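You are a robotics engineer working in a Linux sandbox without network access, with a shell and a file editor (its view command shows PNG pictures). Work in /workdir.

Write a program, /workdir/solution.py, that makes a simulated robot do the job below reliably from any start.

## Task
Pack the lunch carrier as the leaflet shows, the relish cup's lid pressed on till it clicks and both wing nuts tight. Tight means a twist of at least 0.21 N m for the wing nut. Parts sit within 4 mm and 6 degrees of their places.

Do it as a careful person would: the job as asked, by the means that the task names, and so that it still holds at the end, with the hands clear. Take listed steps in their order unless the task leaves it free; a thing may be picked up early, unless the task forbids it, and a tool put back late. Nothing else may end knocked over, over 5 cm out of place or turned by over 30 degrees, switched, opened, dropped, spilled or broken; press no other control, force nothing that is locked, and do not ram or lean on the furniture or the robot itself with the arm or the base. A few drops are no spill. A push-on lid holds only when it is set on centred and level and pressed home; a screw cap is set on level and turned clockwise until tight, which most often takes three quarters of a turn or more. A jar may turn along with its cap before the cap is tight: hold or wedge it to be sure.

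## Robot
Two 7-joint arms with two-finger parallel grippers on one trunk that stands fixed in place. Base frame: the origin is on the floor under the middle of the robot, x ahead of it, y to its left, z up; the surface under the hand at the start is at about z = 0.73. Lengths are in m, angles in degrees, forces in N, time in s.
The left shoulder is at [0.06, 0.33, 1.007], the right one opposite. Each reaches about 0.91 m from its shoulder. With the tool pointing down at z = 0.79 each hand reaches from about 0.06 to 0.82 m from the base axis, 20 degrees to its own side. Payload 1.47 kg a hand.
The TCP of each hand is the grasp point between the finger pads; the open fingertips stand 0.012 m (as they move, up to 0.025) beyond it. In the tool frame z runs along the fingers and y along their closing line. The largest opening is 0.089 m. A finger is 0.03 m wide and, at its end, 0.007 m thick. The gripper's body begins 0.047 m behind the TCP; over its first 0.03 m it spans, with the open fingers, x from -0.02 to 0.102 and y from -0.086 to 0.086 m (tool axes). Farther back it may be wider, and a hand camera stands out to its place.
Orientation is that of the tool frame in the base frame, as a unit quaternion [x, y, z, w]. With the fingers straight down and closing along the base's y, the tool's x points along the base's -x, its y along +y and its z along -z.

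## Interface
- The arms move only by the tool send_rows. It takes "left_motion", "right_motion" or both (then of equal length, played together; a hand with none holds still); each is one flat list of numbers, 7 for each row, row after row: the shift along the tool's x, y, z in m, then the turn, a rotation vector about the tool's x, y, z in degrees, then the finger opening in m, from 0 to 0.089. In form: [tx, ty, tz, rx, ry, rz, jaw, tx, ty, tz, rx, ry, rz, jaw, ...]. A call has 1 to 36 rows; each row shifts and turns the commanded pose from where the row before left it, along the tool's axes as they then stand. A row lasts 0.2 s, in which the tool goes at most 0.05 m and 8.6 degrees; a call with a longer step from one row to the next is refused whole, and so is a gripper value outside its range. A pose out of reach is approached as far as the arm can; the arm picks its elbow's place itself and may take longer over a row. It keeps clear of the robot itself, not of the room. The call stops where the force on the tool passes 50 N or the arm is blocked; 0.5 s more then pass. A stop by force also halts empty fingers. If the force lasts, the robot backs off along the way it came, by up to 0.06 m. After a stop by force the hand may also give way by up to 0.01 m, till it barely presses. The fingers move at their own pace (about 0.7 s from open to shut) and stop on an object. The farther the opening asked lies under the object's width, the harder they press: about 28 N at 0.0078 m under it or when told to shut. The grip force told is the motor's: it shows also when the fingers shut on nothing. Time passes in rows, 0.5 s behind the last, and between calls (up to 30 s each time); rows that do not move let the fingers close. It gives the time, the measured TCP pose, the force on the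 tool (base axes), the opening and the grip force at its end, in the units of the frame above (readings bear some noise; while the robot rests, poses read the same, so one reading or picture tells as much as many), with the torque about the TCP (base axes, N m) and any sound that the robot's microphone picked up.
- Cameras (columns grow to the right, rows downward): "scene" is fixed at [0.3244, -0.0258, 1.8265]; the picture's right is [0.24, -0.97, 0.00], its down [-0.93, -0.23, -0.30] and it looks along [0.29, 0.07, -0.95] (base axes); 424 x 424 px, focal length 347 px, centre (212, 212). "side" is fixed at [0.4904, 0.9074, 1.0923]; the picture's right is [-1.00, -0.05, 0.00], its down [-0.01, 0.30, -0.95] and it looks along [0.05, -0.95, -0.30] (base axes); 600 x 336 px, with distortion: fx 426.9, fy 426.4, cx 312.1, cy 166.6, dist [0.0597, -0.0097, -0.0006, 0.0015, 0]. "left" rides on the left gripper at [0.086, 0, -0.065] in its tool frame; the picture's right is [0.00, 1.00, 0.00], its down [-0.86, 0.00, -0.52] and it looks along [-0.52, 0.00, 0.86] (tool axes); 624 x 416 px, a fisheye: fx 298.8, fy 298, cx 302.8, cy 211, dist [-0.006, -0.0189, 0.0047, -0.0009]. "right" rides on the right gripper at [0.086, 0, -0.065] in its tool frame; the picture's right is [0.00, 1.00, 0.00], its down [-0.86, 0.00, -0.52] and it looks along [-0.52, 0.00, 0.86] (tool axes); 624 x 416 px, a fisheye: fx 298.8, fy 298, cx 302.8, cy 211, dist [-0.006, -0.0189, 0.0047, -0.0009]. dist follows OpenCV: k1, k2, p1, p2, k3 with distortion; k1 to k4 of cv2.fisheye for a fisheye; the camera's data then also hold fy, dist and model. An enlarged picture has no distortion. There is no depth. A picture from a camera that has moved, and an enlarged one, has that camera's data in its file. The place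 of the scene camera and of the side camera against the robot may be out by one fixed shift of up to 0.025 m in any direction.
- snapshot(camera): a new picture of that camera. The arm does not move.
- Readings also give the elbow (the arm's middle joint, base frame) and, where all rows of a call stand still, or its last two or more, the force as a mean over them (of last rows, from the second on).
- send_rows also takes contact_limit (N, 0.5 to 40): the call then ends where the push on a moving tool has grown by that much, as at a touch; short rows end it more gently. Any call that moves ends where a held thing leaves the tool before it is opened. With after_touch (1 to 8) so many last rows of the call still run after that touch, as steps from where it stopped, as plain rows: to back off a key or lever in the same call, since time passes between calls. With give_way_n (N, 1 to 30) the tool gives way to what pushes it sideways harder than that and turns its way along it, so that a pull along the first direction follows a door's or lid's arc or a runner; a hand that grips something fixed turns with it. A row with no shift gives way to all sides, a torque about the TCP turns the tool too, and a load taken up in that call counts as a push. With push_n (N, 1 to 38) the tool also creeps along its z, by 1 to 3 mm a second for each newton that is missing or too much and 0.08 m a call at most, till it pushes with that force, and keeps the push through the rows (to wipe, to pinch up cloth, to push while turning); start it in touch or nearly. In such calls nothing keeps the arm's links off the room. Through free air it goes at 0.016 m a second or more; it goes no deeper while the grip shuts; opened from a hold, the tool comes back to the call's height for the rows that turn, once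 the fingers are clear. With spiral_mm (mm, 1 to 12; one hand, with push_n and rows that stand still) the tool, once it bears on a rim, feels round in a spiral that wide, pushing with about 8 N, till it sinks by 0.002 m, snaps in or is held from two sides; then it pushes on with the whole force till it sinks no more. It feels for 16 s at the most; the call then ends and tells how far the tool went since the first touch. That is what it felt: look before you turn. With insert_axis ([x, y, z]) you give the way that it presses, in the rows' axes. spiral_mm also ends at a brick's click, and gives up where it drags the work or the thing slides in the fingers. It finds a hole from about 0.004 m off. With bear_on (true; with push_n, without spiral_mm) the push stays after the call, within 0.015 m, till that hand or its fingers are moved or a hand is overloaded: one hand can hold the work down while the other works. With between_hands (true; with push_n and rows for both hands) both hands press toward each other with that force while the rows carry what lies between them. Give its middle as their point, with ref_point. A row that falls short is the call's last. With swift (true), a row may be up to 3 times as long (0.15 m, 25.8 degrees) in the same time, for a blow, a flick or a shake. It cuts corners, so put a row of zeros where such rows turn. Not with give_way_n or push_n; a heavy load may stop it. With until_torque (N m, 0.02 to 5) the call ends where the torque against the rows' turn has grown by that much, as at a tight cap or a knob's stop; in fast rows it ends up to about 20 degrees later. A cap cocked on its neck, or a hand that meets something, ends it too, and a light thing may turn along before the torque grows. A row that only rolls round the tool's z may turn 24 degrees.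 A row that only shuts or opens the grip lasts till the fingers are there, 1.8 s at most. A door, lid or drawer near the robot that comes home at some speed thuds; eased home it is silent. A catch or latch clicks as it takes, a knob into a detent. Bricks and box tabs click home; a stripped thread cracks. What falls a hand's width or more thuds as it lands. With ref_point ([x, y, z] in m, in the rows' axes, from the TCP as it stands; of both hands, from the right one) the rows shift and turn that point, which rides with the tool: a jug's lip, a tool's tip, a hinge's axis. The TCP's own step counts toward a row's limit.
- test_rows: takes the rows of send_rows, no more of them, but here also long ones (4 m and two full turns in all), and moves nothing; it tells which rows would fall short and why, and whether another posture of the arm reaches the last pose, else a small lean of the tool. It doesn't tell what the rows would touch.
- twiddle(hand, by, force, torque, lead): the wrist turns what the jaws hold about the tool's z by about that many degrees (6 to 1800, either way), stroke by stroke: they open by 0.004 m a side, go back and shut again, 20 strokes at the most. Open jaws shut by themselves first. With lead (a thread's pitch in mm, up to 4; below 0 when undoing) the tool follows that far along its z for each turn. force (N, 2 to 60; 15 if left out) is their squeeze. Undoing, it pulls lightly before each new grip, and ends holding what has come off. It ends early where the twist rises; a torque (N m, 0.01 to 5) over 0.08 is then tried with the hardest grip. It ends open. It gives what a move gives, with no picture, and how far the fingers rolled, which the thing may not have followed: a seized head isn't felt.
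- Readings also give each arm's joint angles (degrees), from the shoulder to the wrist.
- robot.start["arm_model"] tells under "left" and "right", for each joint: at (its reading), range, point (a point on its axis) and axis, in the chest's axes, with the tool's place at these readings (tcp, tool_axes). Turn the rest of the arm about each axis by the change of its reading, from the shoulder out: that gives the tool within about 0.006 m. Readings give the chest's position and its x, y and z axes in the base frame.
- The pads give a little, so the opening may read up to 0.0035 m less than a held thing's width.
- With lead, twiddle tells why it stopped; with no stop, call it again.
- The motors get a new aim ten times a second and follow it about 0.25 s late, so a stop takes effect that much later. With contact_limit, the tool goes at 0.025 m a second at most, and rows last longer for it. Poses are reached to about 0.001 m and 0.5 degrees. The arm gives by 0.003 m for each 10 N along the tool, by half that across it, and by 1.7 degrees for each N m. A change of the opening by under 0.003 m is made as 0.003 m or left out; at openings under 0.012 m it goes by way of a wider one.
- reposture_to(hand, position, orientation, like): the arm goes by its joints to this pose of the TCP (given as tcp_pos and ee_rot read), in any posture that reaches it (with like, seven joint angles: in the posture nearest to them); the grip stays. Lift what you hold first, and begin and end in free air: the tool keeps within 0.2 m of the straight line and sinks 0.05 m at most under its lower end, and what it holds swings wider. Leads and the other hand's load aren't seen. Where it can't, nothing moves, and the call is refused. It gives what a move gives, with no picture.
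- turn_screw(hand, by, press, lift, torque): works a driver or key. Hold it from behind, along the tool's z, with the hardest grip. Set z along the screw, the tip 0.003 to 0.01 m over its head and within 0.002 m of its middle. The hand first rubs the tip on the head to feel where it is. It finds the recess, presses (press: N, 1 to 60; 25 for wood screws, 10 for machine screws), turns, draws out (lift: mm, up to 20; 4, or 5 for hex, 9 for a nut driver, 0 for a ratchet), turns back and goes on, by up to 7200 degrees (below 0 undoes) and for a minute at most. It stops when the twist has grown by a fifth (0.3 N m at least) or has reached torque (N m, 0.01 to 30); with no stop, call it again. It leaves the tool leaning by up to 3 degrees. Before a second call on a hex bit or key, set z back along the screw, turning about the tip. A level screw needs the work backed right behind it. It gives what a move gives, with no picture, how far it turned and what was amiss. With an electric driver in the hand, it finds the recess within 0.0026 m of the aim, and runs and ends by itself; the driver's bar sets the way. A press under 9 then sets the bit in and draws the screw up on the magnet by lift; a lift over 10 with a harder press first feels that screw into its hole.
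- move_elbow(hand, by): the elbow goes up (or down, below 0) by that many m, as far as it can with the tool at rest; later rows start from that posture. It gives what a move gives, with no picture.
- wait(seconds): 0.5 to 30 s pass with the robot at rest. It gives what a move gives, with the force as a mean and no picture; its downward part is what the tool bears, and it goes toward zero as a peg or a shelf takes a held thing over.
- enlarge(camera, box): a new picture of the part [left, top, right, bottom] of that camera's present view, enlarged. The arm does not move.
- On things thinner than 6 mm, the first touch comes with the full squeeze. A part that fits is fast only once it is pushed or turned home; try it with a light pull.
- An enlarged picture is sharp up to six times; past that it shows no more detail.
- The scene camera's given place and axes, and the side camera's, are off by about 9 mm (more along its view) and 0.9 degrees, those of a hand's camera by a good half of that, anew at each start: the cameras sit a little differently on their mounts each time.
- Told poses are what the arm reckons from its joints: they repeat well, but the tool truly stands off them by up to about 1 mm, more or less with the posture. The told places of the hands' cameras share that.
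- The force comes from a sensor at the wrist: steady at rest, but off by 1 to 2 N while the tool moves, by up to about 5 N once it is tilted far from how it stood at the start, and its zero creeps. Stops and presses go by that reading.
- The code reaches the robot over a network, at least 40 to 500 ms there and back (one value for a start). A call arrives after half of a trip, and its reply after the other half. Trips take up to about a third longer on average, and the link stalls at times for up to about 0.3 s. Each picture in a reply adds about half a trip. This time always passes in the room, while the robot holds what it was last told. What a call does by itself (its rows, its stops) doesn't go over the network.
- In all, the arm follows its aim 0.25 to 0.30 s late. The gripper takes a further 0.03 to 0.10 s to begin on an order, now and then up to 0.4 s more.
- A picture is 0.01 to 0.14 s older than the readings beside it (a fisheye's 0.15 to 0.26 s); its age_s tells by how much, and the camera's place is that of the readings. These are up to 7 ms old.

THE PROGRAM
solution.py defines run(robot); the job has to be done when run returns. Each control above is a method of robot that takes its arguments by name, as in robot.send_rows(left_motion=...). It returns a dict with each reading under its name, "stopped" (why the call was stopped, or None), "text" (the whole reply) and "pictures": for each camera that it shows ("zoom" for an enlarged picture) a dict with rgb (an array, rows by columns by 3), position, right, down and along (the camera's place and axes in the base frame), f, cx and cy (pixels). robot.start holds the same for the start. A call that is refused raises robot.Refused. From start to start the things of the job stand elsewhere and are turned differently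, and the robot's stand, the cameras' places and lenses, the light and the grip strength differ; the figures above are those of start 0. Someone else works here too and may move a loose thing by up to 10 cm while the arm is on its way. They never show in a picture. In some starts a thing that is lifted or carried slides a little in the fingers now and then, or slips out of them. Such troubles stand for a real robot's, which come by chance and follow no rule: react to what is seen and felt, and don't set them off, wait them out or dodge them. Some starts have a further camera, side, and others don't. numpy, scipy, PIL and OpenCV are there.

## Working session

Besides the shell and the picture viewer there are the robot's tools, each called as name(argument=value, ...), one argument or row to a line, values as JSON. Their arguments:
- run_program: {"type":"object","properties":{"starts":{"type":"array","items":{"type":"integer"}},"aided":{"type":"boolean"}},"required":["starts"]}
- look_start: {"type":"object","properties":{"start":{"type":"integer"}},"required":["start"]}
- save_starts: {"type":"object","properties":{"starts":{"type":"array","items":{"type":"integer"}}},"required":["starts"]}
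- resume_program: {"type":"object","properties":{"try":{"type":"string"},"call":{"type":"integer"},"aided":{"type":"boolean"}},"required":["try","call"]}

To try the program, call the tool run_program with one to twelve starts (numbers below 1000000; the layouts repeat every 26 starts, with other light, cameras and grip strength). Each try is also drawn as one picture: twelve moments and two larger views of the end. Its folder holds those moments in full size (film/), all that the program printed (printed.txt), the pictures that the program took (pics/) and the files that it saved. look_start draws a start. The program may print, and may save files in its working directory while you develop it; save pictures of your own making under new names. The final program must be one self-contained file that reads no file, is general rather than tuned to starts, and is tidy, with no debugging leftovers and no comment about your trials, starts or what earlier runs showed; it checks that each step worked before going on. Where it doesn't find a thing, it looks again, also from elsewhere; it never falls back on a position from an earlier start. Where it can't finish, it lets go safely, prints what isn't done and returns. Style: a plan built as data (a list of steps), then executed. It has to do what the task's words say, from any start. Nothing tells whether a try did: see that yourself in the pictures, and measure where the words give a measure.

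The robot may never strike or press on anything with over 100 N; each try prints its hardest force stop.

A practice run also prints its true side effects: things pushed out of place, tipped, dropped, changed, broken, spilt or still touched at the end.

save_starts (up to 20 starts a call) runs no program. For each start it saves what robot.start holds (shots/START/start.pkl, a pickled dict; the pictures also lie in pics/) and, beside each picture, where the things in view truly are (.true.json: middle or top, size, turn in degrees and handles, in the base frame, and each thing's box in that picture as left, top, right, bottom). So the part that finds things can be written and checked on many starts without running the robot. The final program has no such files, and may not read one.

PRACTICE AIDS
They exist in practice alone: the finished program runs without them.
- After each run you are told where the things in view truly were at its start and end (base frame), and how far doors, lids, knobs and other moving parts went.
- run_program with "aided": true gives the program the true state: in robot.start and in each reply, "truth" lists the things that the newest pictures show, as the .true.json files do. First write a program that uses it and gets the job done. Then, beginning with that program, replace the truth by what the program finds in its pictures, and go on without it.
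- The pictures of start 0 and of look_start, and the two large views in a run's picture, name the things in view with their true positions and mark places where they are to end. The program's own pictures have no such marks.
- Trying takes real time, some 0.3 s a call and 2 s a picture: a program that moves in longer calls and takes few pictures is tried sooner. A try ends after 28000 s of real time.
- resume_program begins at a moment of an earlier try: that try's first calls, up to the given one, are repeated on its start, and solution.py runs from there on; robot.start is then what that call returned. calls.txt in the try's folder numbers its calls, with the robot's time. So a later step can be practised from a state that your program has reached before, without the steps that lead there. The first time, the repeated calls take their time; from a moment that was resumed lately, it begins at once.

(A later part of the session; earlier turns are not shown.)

run_program(
  starts=[157,168,169,170,171,172,173,174,175,176,177,178],
)

```text
start 157: the program ran to its end; ended at 1644 s after 834 calls; force stops 0; side effects: none; picture: runs/045_start157/film.png
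truly, at the start (base frame, m): carrier frame middle [0.572, 0.125, 0.83], turned -107.0 degrees; blue lunch pan middle [0.518, -0.248, 0.759], turned 20.0 degrees; yellow lunch pan middle [0.529, 0.549, 0.759], turned 152.0 degrees; green lunch pan middle [0.568, -0.062, 0.759], turned -174.0 degrees; red lunch pan middle [0.507, 0.347, 0.759], turned -35.0 degrees; relish cup middle [0.741, 0.366, 0.75], turned -91.0 degrees; lunch pan lid middle [0.741, 0.481, 0.751], turned -91.0 degrees; carrier handle middle [0.735, -0.11, 0.778], turned -90.0 degrees; relish cup lid middle [0.739, 0.284, 0.744], turned -91.0 degrees; wing nut middle [0.754, -0.254, 0.745], turned -122.0 degrees; wing nut middle [0.784, -0.19, 0.745], turned 141.0 degrees; parts board middle [0.63, -0.165, 0.734], turned -90.0 degrees; parts board middle [0.636, 0.403, 0.734], turned -91.0 degrees
truly, at the end (base frame, m): carrier frame middle [0.571, 0.124, 0.83], turned -107.0 degrees; blue lunch pan middle [0.572, 0.123, 0.757], turned -107.0 degrees; yellow lunch pan middle [0.572, 0.124, 0.795], turned 74.0 degrees; green lunch pan middle [0.572, 0.124, 0.833], turned -106.0 degrees; red lunch pan middle [0.571, 0.124, 0.871], turned -107.0 degrees; relish cup middle [0.571, 0.124, 0.871], turned 151.0 degrees; lunch pan lid middle [0.572, 0.124, 0.9], turned 169.0 degrees; carrier handle middle [0.572, 0.123, 0.926], turned -106.0 degrees; relish cup lid middle [0.571, 0.124, 0.88], turned -72.0 degrees; wing nut middle [0.745, -0.271, 0.745], turned -118.0 degrees; wing nut middle [0.752, -0.261, 0.754], turned 65.0 degrees; parts board middle [0.636, 0.403, 0.734], turned -91.0 degrees
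truly, parts that move: second towel arm turns from 0 (shut) to 122 (open) degrees: 77 at the start, 77 to 77 on the way, 77 at the end; third towel arm turns from 0 (shut) to 122 (open) degrees: 117 at the start, 117 to 117 on the way, 117 at the end
Could not thread the yellow pan on the rods: the left hand gets no hold of the yellow pan.
Could not set the first wing nut on a rod: the right arm was stopped: stopped in row 6 (right hand): the held thing left the tool; the commanded pose is now the measured one.
Could not set the first wing nut on a rod: the fingers met something on their way round the first wing nut.
Could not set the first wing nut on a rod: the fingers met something on their way round the first wing nut.
Could not set the first wing nut on a rod: the fingers met something on their way round the first wing nut.
Could not set the first wing nut on a rod: the fingers met something on their way round the first wing nut.
Could not set the first wing nut on a rod: the fingers met something on their way round the first wing nut.
Could not set the first wing nut on a rod: the fingers met something on their way round the first wing nut.
Could not set the first wing nut on a rod: the fingers met something on their way round the first wing nut.
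Not done: set the first wing nut on a rod; spin the first wing nut down; set the second wing nut on the other rod; spin the second wing nut down; tighten the first wing nut; tighten the second wing nut.

start 168: the program ran to its end; ended at 2073 s after 1137 calls; force stops 0; side effects: none; picture: runs/045_start168/film.png
truly, at the start (base frame, m): carrier frame middle [0.546, -0.044, 0.83], turned 8.0 degrees; blue lunch pan middle [0.49, -0.463, 0.759], turned 57.0 degrees; yellow lunch pan middle [0.56, 0.28, 0.759], turned 0.0 degrees; green lunch pan middle [0.56, -0.29, 0.759], turned 0.0 degrees; red lunch pan middle [0.56, 0.13, 0.759], turned 0.0 degrees; relish cup middle [0.735, 0.17, 0.75], turned -90.0 degrees; lunch pan lid middle [0.733, 0.285, 0.751], turned -90.0 degrees; carrier handle middle [0.735, -0.31, 0.778], turned -90.0 degrees; relish cup lid middle [0.735, 0.088, 0.744], turned -90.0 degrees; wing nut middle [0.679, -0.436, 0.745], turned 38.0 degrees; wing nut middle [0.784, -0.432, 0.745], turned -98.0 degrees; parts board middle [0.63, 0.205, 0.734], turned -90.0 degrees
truly, at the end (base frame, m): carrier frame middle [0.548, -0.044, 0.83], turned 3.0 degrees; blue lunch pan middle [0.547, -0.044, 0.757], turned -177.0 degrees; yellow lunch pan middle [0.549, -0.044, 0.795], turned 3.0 degrees; green lunch pan middle [0.549, -0.043, 0.833], turned 3.0 degrees; red lunch pan middle [0.548, -0.044, 0.871], turned 3.0 degrees; relish cup middle [0.549, -0.046, 0.871], turned -36.0 degrees; lunch pan lid middle [0.548, -0.044, 0.9], turned 5.0 degrees; carrier handle middle [0.548, -0.044, 0.925], turned -177.0 degrees; relish cup lid middle [0.549, -0.046, 0.88], turned -75.0 degrees; wing nut middle [0.622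, -0.04, 0.929], turned -76.0 degrees; wing nut middle [0.474, -0.048, 0.929], turned -114.0 degrees; parts board middle [0.63, -0.365, 0.734], turned -90.0 degrees
truly, parts that move: second towel arm turns from 0 (shut) to 122 (open) degrees: 77 at the start, 77 to 77 on the way, 77 at the end; third towel arm turns from 0 (shut) to 122 (open) degrees: 117 at the start, 117 to 117 on the way, 117 at the end; lowest towel arm turns from 0 (shut) to 122 (open) degrees: 42 at the start, 42 to 42 on the way, 42 at the end
Could not thread the red pan on the rods: the red pan is no longer where it was.
The carrier is packed and both wing nuts are tight.

start 169: the program ran to its end; ended at 1708 s after 1050 calls; force stops 0; side effects: none; picture: runs/045_start169/film.png
truly, at the start (base frame, m): carrier frame middle [0.56, 0.02, 0.83], turned -11.0 degrees; blue lunch pan middle [0.524, -0.347, 0.759], turned -15.0 degrees; yellow lunch pan middle [0.568, 0.456, 0.759], turned -175.0 degrees; green lunch pan middle [0.56, -0.19, 0.759], turned 0.0 degrees; red lunch pan middle [0.555, 0.235, 0.759], turned 0.0 degrees; relish cup middle [0.73, 0.274, 0.75], turned -90.0 degrees; lunch pan lid middle [0.729, 0.389, 0.751], turned -90.0 degrees; carrier handle middle [0.735, -0.21, 0.778], turned -90.0 degrees; relish cup lid middle [0.73, 0.192, 0.744], turned -90.0 degrees; wing nut middle [0.68, -0.327, 0.745], turned 115.0 degrees; wing nut middle [0.781, -0.284, 0.745], turned 29.0 degrees; parts board middle [0.625, 0.31, 0.734], turned -90.0 degrees
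truly, at the end (base frame, m): carrier frame middle [0.565, 0.019, 0.83], turned -14.0 degrees; blue lunch pan middle [0.563, 0.019, 0.757], turned -14.0 degrees; yellow lunch pan middle [0.565, 0.018, 0.795], turned 166.0 degrees; green lunch pan middle [0.565, 0.018, 0.833], turned -14.0 degrees; red lunch pan middle [0.566, 0.018, 0.871], turned -14.0 degrees; relish cup middle [0.565, 0.017, 0.871], turned -53.0 degrees; lunch pan lid middle [0.564, 0.017, 0.9], turned 128.0 degrees; carrier handle middle [0.565, 0.019, 0.925], turned 166.0 degrees; relish cup lid middle [0.565, 0.017, 0.88], turned -32.0 degrees; wing nut middle [0.493, 0.037, 0.929], turned -13.0 degrees; wing nut middle [0.636, 0.001, 0.929], turned 130.0 degrees; parts board middle [0.625, 0.31, 0.734], turned -90.0 degrees; parts board middle [0.63, -0.265, 0.734], turned -90.0 degrees
truly, parts that move: brown carton back wall turns from 90 (shut) to 0 (open) degrees: 178 at the start, 178 to 178 on the way, 178 at the end; brown carton back bottom flap turns from 90 (shut) to 0 (open) degrees: 0 at the start, 0 to 0 on the way, 0 at the end; second towel arm turns from 0 (shut) to 122 (open) degrees: 77 at the start, 77 to 77 on the way, 77 at the end
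Could not set the lid on the relish cup: the relish cup lid is no longer where it was.
The carrier is packed and both wing nuts are tight.

start 170: the program ran to its end; ended at 1613 s after 993 calls; force stops 0; side effects: none; picture: runs/045_start170/film.png
truly, at the start (base frame, m): carrier frame middle [0.54, -0.069, 0.83], turned 3.0 degrees; blue lunch pan middle [0.531, -0.459, 0.759], turned -31.0 degrees; yellow lunch pan middle [0.548, 0.348, 0.759], turned 44.0 degrees; green lunch pan middle [0.56, -0.29, 0.759], turned 0.0 degrees; red lunch pan middle [0.56, 0.13, 0.759], turned 0.0 degrees; relish cup middle [0.724, 0.187, 0.75], turned -167.0 degrees; lunch pan lid middle [0.733, 0.285, 0.751], turned -90.0 degrees; carrier handle middle [0.735, -0.31, 0.778], turned -90.0 degrees; relish cup lid middle [0.735, 0.088, 0.744], turned -90.0 degrees; wing nut middle [0.782, -0.374, 0.745], turned 123.0 degrees; wing nut middle [0.763, -0.431, 0.745], turned 81.0 degrees; parts board middle [0.63, 0.205, 0.734], turned -90.0 degrees
truly, at the end (base frame, m): carrier frame middle [0.537, -0.071, 0.83], turned 0.0 degrees; blue lunch pan middle [0.538, -0.071, 0.757], turned 0.0 degrees; yellow lunch pan middle [0.538, -0.072, 0.795], turned 0.0 degrees; green lunch pan middle [0.538, -0.07, 0.833], turned 0.0 degrees; red lunch pan middle [0.537, -0.071, 0.871], turned 0.0 degrees; relish cup middle [0.537, -0.07, 0.871], turned -149.0 degrees; lunch pan lid middle [0.536, -0.07, 0.9], turned -52.0 degrees; carrier handle middle [0.538, -0.072, 0.925], turned -179.0 degrees; relish cup lid middle [0.537, -0.07, 0.88], turned -71.0 degrees; wing nut middle [0.611, -0.07, 0.929], turned 160.0 degrees; wing nut middle [0.463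, -0.071, 0.929], turned -12.0 degrees; parts board middle [0.63, -0.365, 0.734], turned -90.0 degrees
truly, parts that move: second towel arm turns from 0 (shut) to 122 (open) degrees: 77 at the start, 77 to 77 on the way, 77 at the end; lowest towel arm turns from 0 (shut) to 122 (open) degrees: 42 at the start, 42 to 42 on the way, 42 at the end
The carrier is packed and both wing nuts are tight.

start 171: the program ran to its end; ended at 2512 s after 1590 calls; force stops 0; side effects: none; picture: runs/045_start171/film.png
truly, at the start (base frame, m): carrier frame middle [0.611, 0.067, 0.83], turned -81.0 degrees; blue lunch pan middle [0.61, -0.29, 0.759], turned 0.0 degrees; yellow lunch pan middle [0.594, 0.442, 0.759], turned 148.0 degrees; green lunch pan middle [0.61, -0.14, 0.759], turned 0.0 degrees; red lunch pan middle [0.601, 0.282, 0.759], turned -2.0 degrees; relish cup middle [0.778, 0.315, 0.75], turned -92.0 degrees; lunch pan lid middle [0.78, 0.43, 0.751], turned -92.0 degrees; carrier handle middle [0.785, -0.16, 0.778], turned -90.0 degrees; relish cup lid middle [0.774, 0.233, 0.744], turned -92.0 degrees; wing nut middle [0.724, -0.27, 0.745], turned -177.0 degrees; wing nut middle [0.744, -0.24, 0.745], turned -179.0 degrees; parts board middle [0.674, 0.354, 0.734], turned -92.0 degrees; parts board middle [0.68, -0.215, 0.734], turned -90.0 degrees
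truly, at the end (base frame, m): carrier frame middle [0.611, 0.069, 0.83], turned -80.0 degrees; blue lunch pan middle [0.612, 0.069, 0.757], turned 100.0 degrees; yellow lunch pan middle [0.611, 0.068, 0.795], turned 100.0 degrees; green lunch pan middle [0.612, 0.068, 0.833], turned 100.0 degrees; red lunch pan middle [0.612, 0.068, 0.871], turned -80.0 degrees; relish cup middle [0.613, 0.067, 0.871], turned -172.0 degrees; lunch pan lid middle [0.61, 0.069, 0.9], turned 87.0 degrees; carrier handle middle [0.612, 0.07, 0.925], turned -80.0 degrees; relish cup lid middle [0.613, 0.067, 0.88], turned 88.0 degrees; wing nut middle [0.598, 0.142, 0.929], turned 51.0 degrees; wing nut middle [0.625, -0.004, 0.929], turned 163.0 degrees; parts board middle [0.674, 0.354, 0.734], turned -92.0 degrees
truly, parts that move: brown carton back bottom flap turns from 90 (shut) to 0 (open) degrees: 0 at the start, 0 to 0 on the way, 0 at the end; brown carton back wall turns from 90 (shut) to 0 (open) degrees: 178 at the start, 178 to 178 on the way, 178 at the end; brown carton left wall turns from 90 (shut) to 0 (open) degrees: 2 at the start, 2 to 2 on the way, 2 at the end; second towel arm turns from 0 (shut) to 122 (open) degrees: 77 at the start, 77 to 77 on the way, 77 at the end
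Could not thread the blue pan on the rods: the right hand gets no hold of the blue pan.
Could not thread the yellow pan on the rods: the left arm was stopped: stopped in row 5 (left hand): the held thing left the tool; the commanded pose is now the measured one.
Could not thread the yellow pan on the rods: the left hand gets no hold of the yellow pan.
Could not set the relish cup in the red pan: the relish cup is no longer where it was.
Could not set the pan lid on the red pan: the left arm was stopped: stopped in row 26 (left hand): the held thing left the tool; the commanded pose is now the measured one.
Could not set the pan lid on the red pan: the left arm was stopped: stopped in row 7 (left hand): the held thing left the tool; the commanded pose is now the measured one.
Could not tighten the first wing nut: the fingers do not lie on the wings of the first wing nut.
Could not look over the table and find the frame: the carrier is nowhere to be seen.
Could not look over the table and find the frame: the carrier is nowhere to be seen.
Could not look over the table and find the frame: the carrier is nowhere to be seen.
Could not look over the table and find the frame: the carrier is nowhere to be seen.
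Could not look over the table and find the frame: the carrier is nowhere to be seen.
Could not look over the table and find the frame: the carrier is nowhere to be seen.
Could not look over the table and find the frame: the carrier is nowhere to be seen.
Could not look over the table and find the frame: the carrier is nowhere to be seen.
Not done: tighten the first wing nut.

start 172: the program ran to its end; ended at 1639 s after 1055 calls; force stops 0; side effects: none; picture: runs/045_start172/film.png
truly, at the start (base frame, m): carrier frame middle [0.593, -0.028, 0.83], turned 90.0 degrees; blue lunch pan middle [0.56, -0.39, 0.759], turned 0.0 degrees; yellow lunch pan middle [0.52, 0.363, 0.759], turned -148.0 degrees; green lunch pan middle [0.56, -0.24, 0.759], turned 0.0 degrees; red lunch pan middle [0.56, 0.18, 0.759], turned 0.0 degrees; relish cup middle [0.735, 0.22, 0.75], turned -90.0 degrees; lunch pan lid middle [0.733, 0.335, 0.751], turned -90.0 degrees; carrier handle middle [0.735, -0.26, 0.778], turned -90.0 degrees; relish cup lid middle [0.735, 0.138, 0.744], turned -90.0 degrees; wing nut middle [0.682, -0.347, 0.745], turned 59.0 degrees; wing nut middle [0.791, -0.393, 0.745], turned 61.0 degrees; parts board middle [0.63, -0.315, 0.734], turned -90.0 degrees; parts board middle [0.63, 0.255, 0.734], turned -90.0 degrees
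truly, at the end (base frame, m): carrier frame middle [0.594, -0.027, 0.83], turned 89.0 degrees; blue lunch pan middle [0.595, -0.027, 0.757], turned 89.0 degrees; yellow lunch pan middle [0.595, -0.028, 0.795], turned 88.0 degrees; green lunch pan middle [0.594, -0.027, 0.833], turned 88.0 degrees; red lunch pan middle [0.595, -0.027, 0.871], turned -91.0 degrees; relish cup middle [0.594, -0.026, 0.871], turned -73.0 degrees; lunch pan lid middle [0.594, -0.027, 0.9], turned -132.0 degrees; carrier handle middle [0.595, -0.028, 0.925], turned -91.0 degrees; relish cup lid middle [0.594, -0.026, 0.88], turned -92.0 degrees; wing nut middle [0.596, 0.047, 0.929], turned 52.0 degrees; wing nut middle [0.592, -0.101, 0.929], turned 122.0 degrees; parts board middle [0.63, -0.315, 0.734], turned -90.0 degrees; parts board middle [0.63, 0.255, 0.734], turned -90.0 degrees
truly, parts that move: second towel arm turns from 0 (shut) to 122 (open) degrees: 77 at the start, 77 to 77 on the way, 77 at the end; lowest towel arm turns from 0 (shut) to 122 (open) degrees: 42 at the start, 42 to 42 on the way, 42 at the end
The carrier is packed and both wing nuts are tight.

start 173: the program ran to its end; ended at 1845 s after 1151 calls; force stops 0; side effects: none; picture: runs/045_start173/film.png
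truly, at the start (base frame, m): carrier frame middle [0.541, 0.061, 0.83], turned 178.0 degrees; blue lunch pan middle [0.514, -0.35, 0.759], turned -178.0 degrees; yellow lunch pan middle [0.544, 0.396, 0.759], turned -170.0 degrees; green lunch pan middle [0.568, -0.162, 0.759], turned 114.0 degrees; red lunch pan middle [0.56, 0.23, 0.759], turned 0.0 degrees; relish cup middle [0.735, 0.27, 0.75], turned -90.0 degrees; lunch pan lid middle [0.733, 0.385, 0.751], turned -90.0 degrees; carrier handle middle [0.735, -0.21, 0.778], turned -90.0 degrees; relish cup lid middle [0.735, 0.188, 0.744], turned -90.0 degrees; wing nut middle [0.694, -0.328, 0.745], turned 133.0 degrees; wing nut middle [0.79, -0.271, 0.745], turned 90.0 degrees; parts board middle [0.63, 0.305, 0.734], turned -90.0 degrees; parts board middle [0.63, -0.265, 0.734], turned -90.0 degrees
truly, at the end (base frame, m): carrier frame middle [0.542, 0.061, 0.83], turned 176.0 degrees; blue lunch pan middle [0.542, 0.063, 0.757], turned 176.0 degrees; yellow lunch pan middle [0.543, 0.061, 0.795], turned 176.0 degrees; green lunch pan middle [0.543, 0.062, 0.833], turned -4.0 degrees; red lunch pan middle [0.542, 0.062, 0.871], turned -5.0 degrees; relish cup middle [0.544, 0.061, 0.871], turned -53.0 degrees; lunch pan lid middle [0.542, 0.06, 0.9], turned 140.0 degrees; carrier handle middle [0.542, 0.062, 0.925], turned 176.0 degrees; relish cup lid middle [0.544, 0.061, 0.88], turned -32.0 degrees; wing nut middle [0.468, 0.066, 0.929], turned 27.0 degrees; wing nut middle [0.616, 0.056, 0.929], turned 79.0 degrees; parts board middle [0.63, 0.305, 0.734], turned -90.0 degrees; parts board middle [0.63, -0.265, 0.734], turned -90.0 degrees
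truly, parts that move: second towel arm turns from 0 (shut) to 122 (open) degrees: 77 at the start, 77 to 77 on the way, 77 at the end
Could not set the pan lid on the red pan: the left arm was stopped: stopped in row 19 (left hand): the held thing left the tool; the commanded pose is now the measured one.
Could not set the pan lid on the red pan: the red pan is no longer where it was.
The carrier is packed and both wing nuts are tight.

start 174: the program ran to its end; ended at 1791 s after 1137 calls; force stops 0; side effects: none; picture: runs/045_start174/film.png
truly, at the start (base frame, m): carrier frame middle [0.55, 0.006, 0.83], turned -155.0 degrees; blue lunch pan middle [0.56, -0.34, 0.759], turned 0.0 degrees; yellow lunch pan middle [0.56, 0.403, 0.759], turned 109.0 degrees; green lunch pan middle [0.56, -0.19, 0.759], turned 0.0 degrees; red lunch pan middle [0.555, 0.232, 0.759], turned 0.0 degrees; relish cup middle [0.73, 0.27, 0.75], turned -90.0 degrees; lunch pan lid middle [0.729, 0.385, 0.751], turned -90.0 degrees; carrier handle middle [0.735, -0.21, 0.778], turned -90.0 degrees; relish cup lid middle [0.73, 0.188, 0.744], turned -90.0 degrees; wing nut middle [0.776, -0.269, 0.745], turned 7.0 degrees; wing nut middle [0.734, -0.332, 0.745], turned -152.0 degrees; parts board middle [0.626, 0.306, 0.734], turned -90.0 degrees
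truly, at the end (base frame, m): carrier frame middle [0.551, 0.011, 0.83], turned -161.0 degrees; blue lunch pan middle [0.552, 0.011, 0.757], turned 19.0 degrees; yellow lunch pan middle [0.552, 0.011, 0.795], turned 19.0 degrees; green lunch pan middle [0.551, 0.011, 0.833], turned 18.0 degrees; red lunch pan middle [0.552, 0.01, 0.871], turned 18.0 degrees; relish cup middle [0.553, 0.01, 0.871], turned -57.0 degrees; lunch pan lid middle [0.551, 0.009, 0.9], turned 103.0 degrees; carrier handle middle [0.552, 0.011, 0.925], turned -161.0 degrees; relish cup lid middle [0.553, 0.01, 0.88], turned -57.0 degrees; wing nut middle [0.621, 0.034, 0.929], turned -170.0 degrees; wing nut middle [0.481, -0.013, 0.929], turned 81.0 degrees; parts board middle [0.626, 0.306, 0.734], turned -90.0 degrees; parts board middle [0.63, -0.265, 0.734], turned -90.0 degrees
truly, parts that move: second towel arm turns from 0 (shut) to 122 (open) degrees: 77 at the start, 77 to 77 on the way, 77 at the end; lowest towel arm turns from 0 (shut) to 122 (open) degrees: 42 at the start, 42 to 42 on the way, 42 at the end
The carrier is packed and both wing nuts are tight.

start 175: the program ran to its end; ended at 2172 s after 1166 calls; force stops 0; side effects: none; picture: runs/045_start175/film.png
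truly, at the start (base frame, m): carrier frame middle [0.532, -0.064, 0.83], turned 100.0 degrees; blue lunch pan middle [0.56, -0.44, 0.759], turned 0.0 degrees; yellow lunch pan middle [0.568, 0.335, 0.759], turned -54.0 degrees; green lunch pan middle [0.56, -0.29, 0.759], turned 0.0 degrees; red lunch pan middle [0.56, 0.13, 0.759], turned 0.0 degrees; relish cup middle [0.735, 0.17, 0.75], turned -90.0 degrees; lunch pan lid middle [0.733, 0.285, 0.751], turned -90.0 degrees; carrier handle middle [0.735, -0.31, 0.778], turned -90.0 degrees; relish cup lid middle [0.735, 0.088, 0.744], turned -90.0 degrees; wing nut middle [0.8, -0.372, 0.738], turned -140.0 degrees; wing nut middle [0.691, -0.359, 0.745], turned -129.0 degrees; parts board middle [0.63, -0.365, 0.734], turned -90.0 degrees; parts board middle [0.63, 0.205, 0.734], turned -90.0 degrees
truly, at the end (base frame, m): carrier frame middle [0.53, -0.061, 0.83], turned 97.0 degrees; blue lunch pan middle [0.53, -0.061, 0.757], turned 97.0 degrees; yellow lunch pan middle [0.531, -0.061, 0.795], turned 97.0 degrees; green lunch pan middle [0.531, -0.06, 0.833], turned 97.0 degrees; red lunch pan middle [0.531, -0.062, 0.871], turned -83.0 degrees; relish cup middle [0.533, -0.062, 0.871], turned 80.0 degrees; lunch pan lid middle [0.531, -0.061, 0.9], turned -12.0 degrees; carrier handle middle [0.531, -0.061, 0.925], turned -83.0 degrees; relish cup lid middle [0.533, -0.062, 0.88], turned -100.0 degrees; wing nut middle [0.54, -0.134, 0.929], turned -19.0 degrees; wing nut middle [0.521, 0.012, 0.929], turned -17.0 degrees; parts board middle [0.631, -0.363, 0.734], turned -90.0 degrees
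truly, parts that move: second towel arm turns from 0 (shut) to 122 (open) degrees: 77 at the start, 77 to 77 on the way, 77 at the end; lowest towel arm turns from 0 (shut) to 122 (open) degrees: 42 at the start, 42 to 42 on the way, 42 at the end
Could not set the relish cup in the red pan: the left arm was stopped: stopped in row 17 (left hand): the held thing left the tool; the commanded pose is now the measured one.
Could not set the relish cup in the red pan: the right hand gets no hold of the relish cup.
Could not set the lid on the relish cup: the relish cup lid is no longer where it was.
Could not set the first wing nut on a rod: the right arm was stopped: stopped in row 7 (right hand): the held thing left the tool; the commanded pose is now the measured one.
The carrier is packed and both wing nuts are tight.

start 176: the program ran to its end; ended at 1969 s after 1075 calls; force stops 0; side effects: none; picture: runs/045_start176/film.png
truly, at the start (base frame, m): carrier frame middle [0.59, -0.03, 0.83], turned -90.0 degrees; blue lunch pan middle [0.56, -0.39, 0.759], turned 0.0 degrees; yellow lunch pan middle [0.557, 0.404, 0.759], turned 101.0 degrees; green lunch pan middle [0.519, -0.225, 0.759], turned -29.0 degrees; red lunch pan middle [0.565, 0.184, 0.759], turned -1.0 degrees; relish cup middle [0.741, 0.22, 0.75], turned -91.0 degrees; lunch pan lid middle [0.741, 0.335, 0.751], turned -91.0 degrees; carrier handle middle [0.735, -0.26, 0.778], turned -90.0 degrees; relish cup lid middle [0.739, 0.138, 0.744], turned -91.0 degrees; wing nut middle [0.679, -0.348, 0.745], turned 68.0 degrees; wing nut middle [0.76, -0.415, 0.747], turned -90.0 degrees; parts board middle [0.637, 0.257, 0.734], turned -91.0 degrees; parts board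 middle [0.63, -0.315, 0.734], turned -90.0 degrees
truly, at the end (base frame, m): carrier frame middle [0.589, -0.029, 0.83], turned -90.0 degrees; blue lunch pan middle [0.59, -0.029, 0.757], turned 90.0 degrees; yellow lunch pan middle [0.59, -0.029, 0.795], turned -90.0 degrees; green lunch pan middle [0.59, -0.029, 0.833], turned 90.0 degrees; red lunch pan middle [0.589, -0.029, 0.871], turned -90.0 degrees; relish cup middle [0.588, -0.03, 0.871], turned -71.0 degrees; lunch pan lid middle [0.589, -0.031, 0.9], turned 169.0 degrees; carrier handle middle [0.59, -0.029, 0.925], turned -90.0 degrees; relish cup lid middle [0.588, -0.03, 0.88], turned -32.0 degrees; wing nut middle [0.589, -0.103, 0.929], turned 123.0 degrees; wing nut middle [0.589, 0.045, 0.929], turned 168.0 degrees; parts board middle [0.63, -0.315, 0.734], turned -90.0 degrees; parts board middle [0.637, 0.257, 0.734], turned -91.0 degrees
truly, parts that move: second towel arm turns from 0 (shut) to 122 (open) degrees: 77 at the start, 77 to 77 on the way, 77 at the end
Could not set the second wing nut on the other rod: a rod is not where it was.
The carrier is packed and both wing nuts are tight.

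start 177: the program ran to its end; ended at 1784 s after 1008 calls; force stops 0; side effects: none; picture: runs/045_start177/film.png
truly, at the start (base frame, m): carrier frame middle [0.578, 0.003, 0.83], turned -90.0 degrees; blue lunch pan middle [0.56, -0.34, 0.759], turned 0.0 degrees; yellow lunch pan middle [0.565, 0.464, 0.759], turned 59.0 degrees; green lunch pan middle [0.528, -0.191, 0.759], turned -9.0 degrees; red lunch pan middle [0.56, 0.23, 0.759], turned 0.0 degrees; relish cup middle [0.735, 0.27, 0.75], turned -90.0 degrees; lunch pan lid middle [0.733, 0.385, 0.751], turned -90.0 degrees; carrier handle middle [0.735, -0.21, 0.778], turned -90.0 degrees; relish cup lid middle [0.735, 0.188, 0.744], turned -90.0 degrees; wing nut middle [0.672, -0.357, 0.745], turned -84.0 degrees; wing nut middle [0.782, -0.365, 0.745], turned -170.0 degrees; parts board middle [0.63, -0.265, 0.734], turned -90.0 degrees; parts board middle [0.63, 0.305, 0.734], turned -90.0 degrees
truly, at the end (base frame, m): carrier frame middle [0.579, 0.006, 0.83], turned -92.0 degrees; blue lunch pan middle [0.579, 0.006, 0.757], turned 88.0 degrees; yellow lunch pan middle [0.58, 0.006, 0.795], turned -92.0 degrees; green lunch pan middle [0.579, 0.006, 0.833], turned 88.0 degrees; red lunch pan middle [0.58, 0.005, 0.871], turned -92.0 degrees; relish cup middle [0.578, 0.006, 0.871], turned -72.0 degrees; lunch pan lid middle [0.578, 0.006, 0.9], turned -132.0 degrees; carrier handle middle [0.579, 0.006, 0.925], turned -92.0 degrees; relish cup lid middle [0.578, 0.006, 0.88], turned -52.0 degrees; wing nut middle [0.581, 0.08, 0.929], turned 18.0 degrees; wing nut middle [0.576, -0.068, 0.929], turned 126.0 degrees; parts board middle [0.63, 0.305,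 0.734], turned -90.0 degrees; parts board middle [0.63, -0.265, 0.734], turned -90.0 degrees
truly, parts that move: second towel arm turns from 0 (shut) to 122 (open) degrees: 77 at the start, 77 to 77 on the way, 77 at the end; third towel arm turns from 0 (shut) to 122 (open) degrees: 117 at the start, 117 to 117 on the way, 117 at the end
Could not thread the red pan on the rods: the red pan is no longer where it was.
The carrier is packed and both wing nuts are tight.

start 178: the program ran to its end; ended at 3233 s after 1813 calls; force stops 1, the hardest at 53 N; side effects: none; picture: runs/045_start178/film.png
truly, at the start (base frame, m): carrier frame middle [0.535, 0.011, 0.83], turned -66.0 degrees; blue lunch pan middle [0.56, -0.34, 0.759], turned 0.0 degrees; yellow lunch pan middle [0.543, 0.416, 0.759], turned -150.0 degrees; green lunch pan middle [0.56, -0.19, 0.759], turned 0.0 degrees; red lunch pan middle [0.56, 0.23, 0.759], turned 0.0 degrees; relish cup middle [0.735, 0.27, 0.75], turned -90.0 degrees; lunch pan lid middle [0.733, 0.385, 0.751], turned -90.0 degrees; carrier handle middle [0.735, -0.21, 0.778], turned -90.0 degrees; relish cup lid middle [0.735, 0.188, 0.744], turned -90.0 degrees; wing nut middle [0.703, -0.34, 0.745], turned -20.0 degrees; wing nut middle [0.781, -0.302, 0.745], turned 177.0 degrees; parts board middle [0.63, -0.265, 0.734], turned -90.0 degrees; parts board middle [0.63, 0.305, 0.734], turned -90.0 degrees
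truly, at the end (base frame, m): carrier frame middle [0.535, 0.015, 0.83], turned -67.0 degrees; blue lunch pan middle [0.535, 0.014, 0.757], turned 113.0 degrees; yellow lunch pan middle [0.535, 0.016, 0.795], turned 113.0 degrees; green lunch pan middle [0.535, 0.015, 0.833], turned -67.0 degrees; red lunch pan middle [0.536, 0.014, 0.871], turned -67.0 degrees; relish cup middle [0.533, 0.014, 0.871], turned -32.0 degrees; lunch pan lid middle [0.538, 0.015, 0.9], turned 108.0 degrees; carrier handle middle [0.535, 0.015, 0.925], turned -67.0 degrees; relish cup lid middle [0.533, 0.014, 0.88], turned -32.0 degrees; wing nut middle [0.563, -0.053, 0.929], turned -13.0 degrees; wing nut middle [0.506, 0.083, 0.929], turned 44.0 degrees; parts board middle [0.63, 0.305, 0.734], turned -90.0 degrees; parts board middle [0.635, -0.266, 0.734], turned -90.0 degrees
truly, parts that move: second towel arm turns from 0 (shut) to 122 (open) degrees: 77 at the start, 77 to 77 on the way, 77 at the end
Could not thread the green pan on the rods: the left arm was stopped: stopped in row 6 (left hand): the held thing left the tool; the commanded pose is now the measured one.
Could not thread the green pan on the rods: the green pan is no longer where it was.
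Could not thread the green pan on the rods: the green pan is no longer where it was.
Could not thread the green pan on the rods: the green pan is no longer where it was.
Could not thread the green pan on the rods: the green pan is no longer where it was.
Could not thread the green pan on the rods: the green pan is no longer where it was.
Could not thread the green pan on the rods: the green pan is no longer where it was.
Could not set the first wing nut on a rod: the right arm was stopped: stopped in row 9 (right hand): the held thing left the tool; the commanded pose is now the measured one.
Could not set the second wing nut on the other rod: the second wing nut does not slip over the rod's tip.
Could not tighten the first wing nut: the right arm was stopped: stopped in row 5 (right hand): the force on the tool passed its limit at 53 N (the readings are from after the stop); the commanded pose is now the measured one.
Could not look over the table and find the frame: the carrier is nowhere to be seen.
Could not look over the table and find the frame: the carrier is nowhere to be seen.
Could not look over the table and find the frame: the carrier is nowhere to be seen.
Could not look over the table and find the frame: the carrier is nowhere to be seen.
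Could not look over the table and find the frame: the carrier is nowhere to be seen.
Could not look over the table and find the frame: the carrier is nowhere to be seen.
Could not look over the table and find the frame: the carrier is nowhere to be seen.
Could not look over the table and find the frame: the carrier is nowhere to be seen.
Not done: tighten the first wing nut; tighten the second wing nut.
```

```bash
cd /workdir; ls runs/045_start171 runs/045_start171/film; ls runs/045_start171/pics | wc -l; ls runs/045_start171/pics | tail -40; tail -150 runs/045_start171/calls.txt | cut -c1-200 | head -60
```

```text
runs/045_start171:
calls.txt
film
film.png
pics
printed.txt
solution.py

runs/045_start171/film:
00_0s.png
01_68s.png
02_152s.png
03_239s.png
04_381s.png
05_579s.png
06_885s.png
07_1090s.png
08_1343s.png
09_1655s.png
10_2146s.png
11_2512s.png
656
807_zoom.json
807_zoom.png
819_zoom.json
819_zoom.png
832_zoom.json
832_zoom.png
846_zoom.json
846_zoom.png
857_zoom.json
857_zoom.png
872_zoom.json
872_zoom.png
886_zoom.json
886_zoom.png
898_zoom.json
898_zoom.png
912_zoom.json
912_zoom.png
926_zoom.json
926_zoom.png
940_zoom.json
940_zoom.png
954_right.json
954_right.png
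955_zoom.json
955_zoom.png
960_zoom.json
960_zoom.png
964_zoom.json
964_zoom.png
973_zoom.json
973_zoom.png
981_zoom.json
981_zoom.png
986_zoom.json
986_zoom.png
990_zoom.json
990_zoom.png
997_zoom.json
997_zoom.png
1441 2313.7 s wait
1442 2313.8 s snapshot
1443 2314.4 s enlarge
1444 2315.8 s enlarge
1445 2318.8 s send_rows
1446 2319.6 s send_rows
1447 2320.8 s wait
1448 2320.9 s snapshot
1449 2321.5 s enlarge
1450 2322.7 s enlarge
1451 2325.7 s send_rows
1452 2326.5 s send_rows
1453 2327.6 s wait
1454 2327.7 s snapshot
1455 2328.3 s enlarge
1456 2329.6 s enlarge
1457 2335.7 s send_rows
1458 2337.0 s move_elbow
1459 2337.8 s send_rows
1460 2340.8 s send_rows
1461 2341.6 s send_rows
1462 2342.7 s wait
1463 2343.8 s wait
1464 2343.9 s snapshot
1465 2346.9 s send_rows
1466 2347.8 s send_rows
1467 2350.8 s send_rows
1468 2351.8 s send_rows
1469 2352.9 s wait
1470 2354.0 s wait
1471 2354.1 s snapshot
1472 2357.4 s send_rows
1473 2358.2 s send_rows
1474 2359.3 s wait
1475 2359.4 s snapshot
1476 2360.0 s enlarge
1477 2361.2 s enlarge
1478 2363.8 s send_rows
1479 2364.7 s send_rows
1480 2365.8 s wait
1481 2365.9 s snapshot
1482 2366.4 s enlarge
1483 2367.7 s enlarge
1484 2371.1 s send_rows
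1485 2371.9 s send_rows
1486 2373.1 s wait
1487 2373.2 s snapshot
1488 2373.7 s enlarge
1489 2375.0 s enlarge
1490 2378.1 s send_rows
1491 2379.0 s send_rows
1492 2380.1 s wait
1493 2380.2 s snapshot
1494 2380.7 s enlarge
1495 2382.1 s enlarge
1496 2385.3 s send_rows
1497 2386.1 s send_rows
1498 2387.3 s wait
1499 2387.4 s snapshot
1500 2388.0 s enlarge
```

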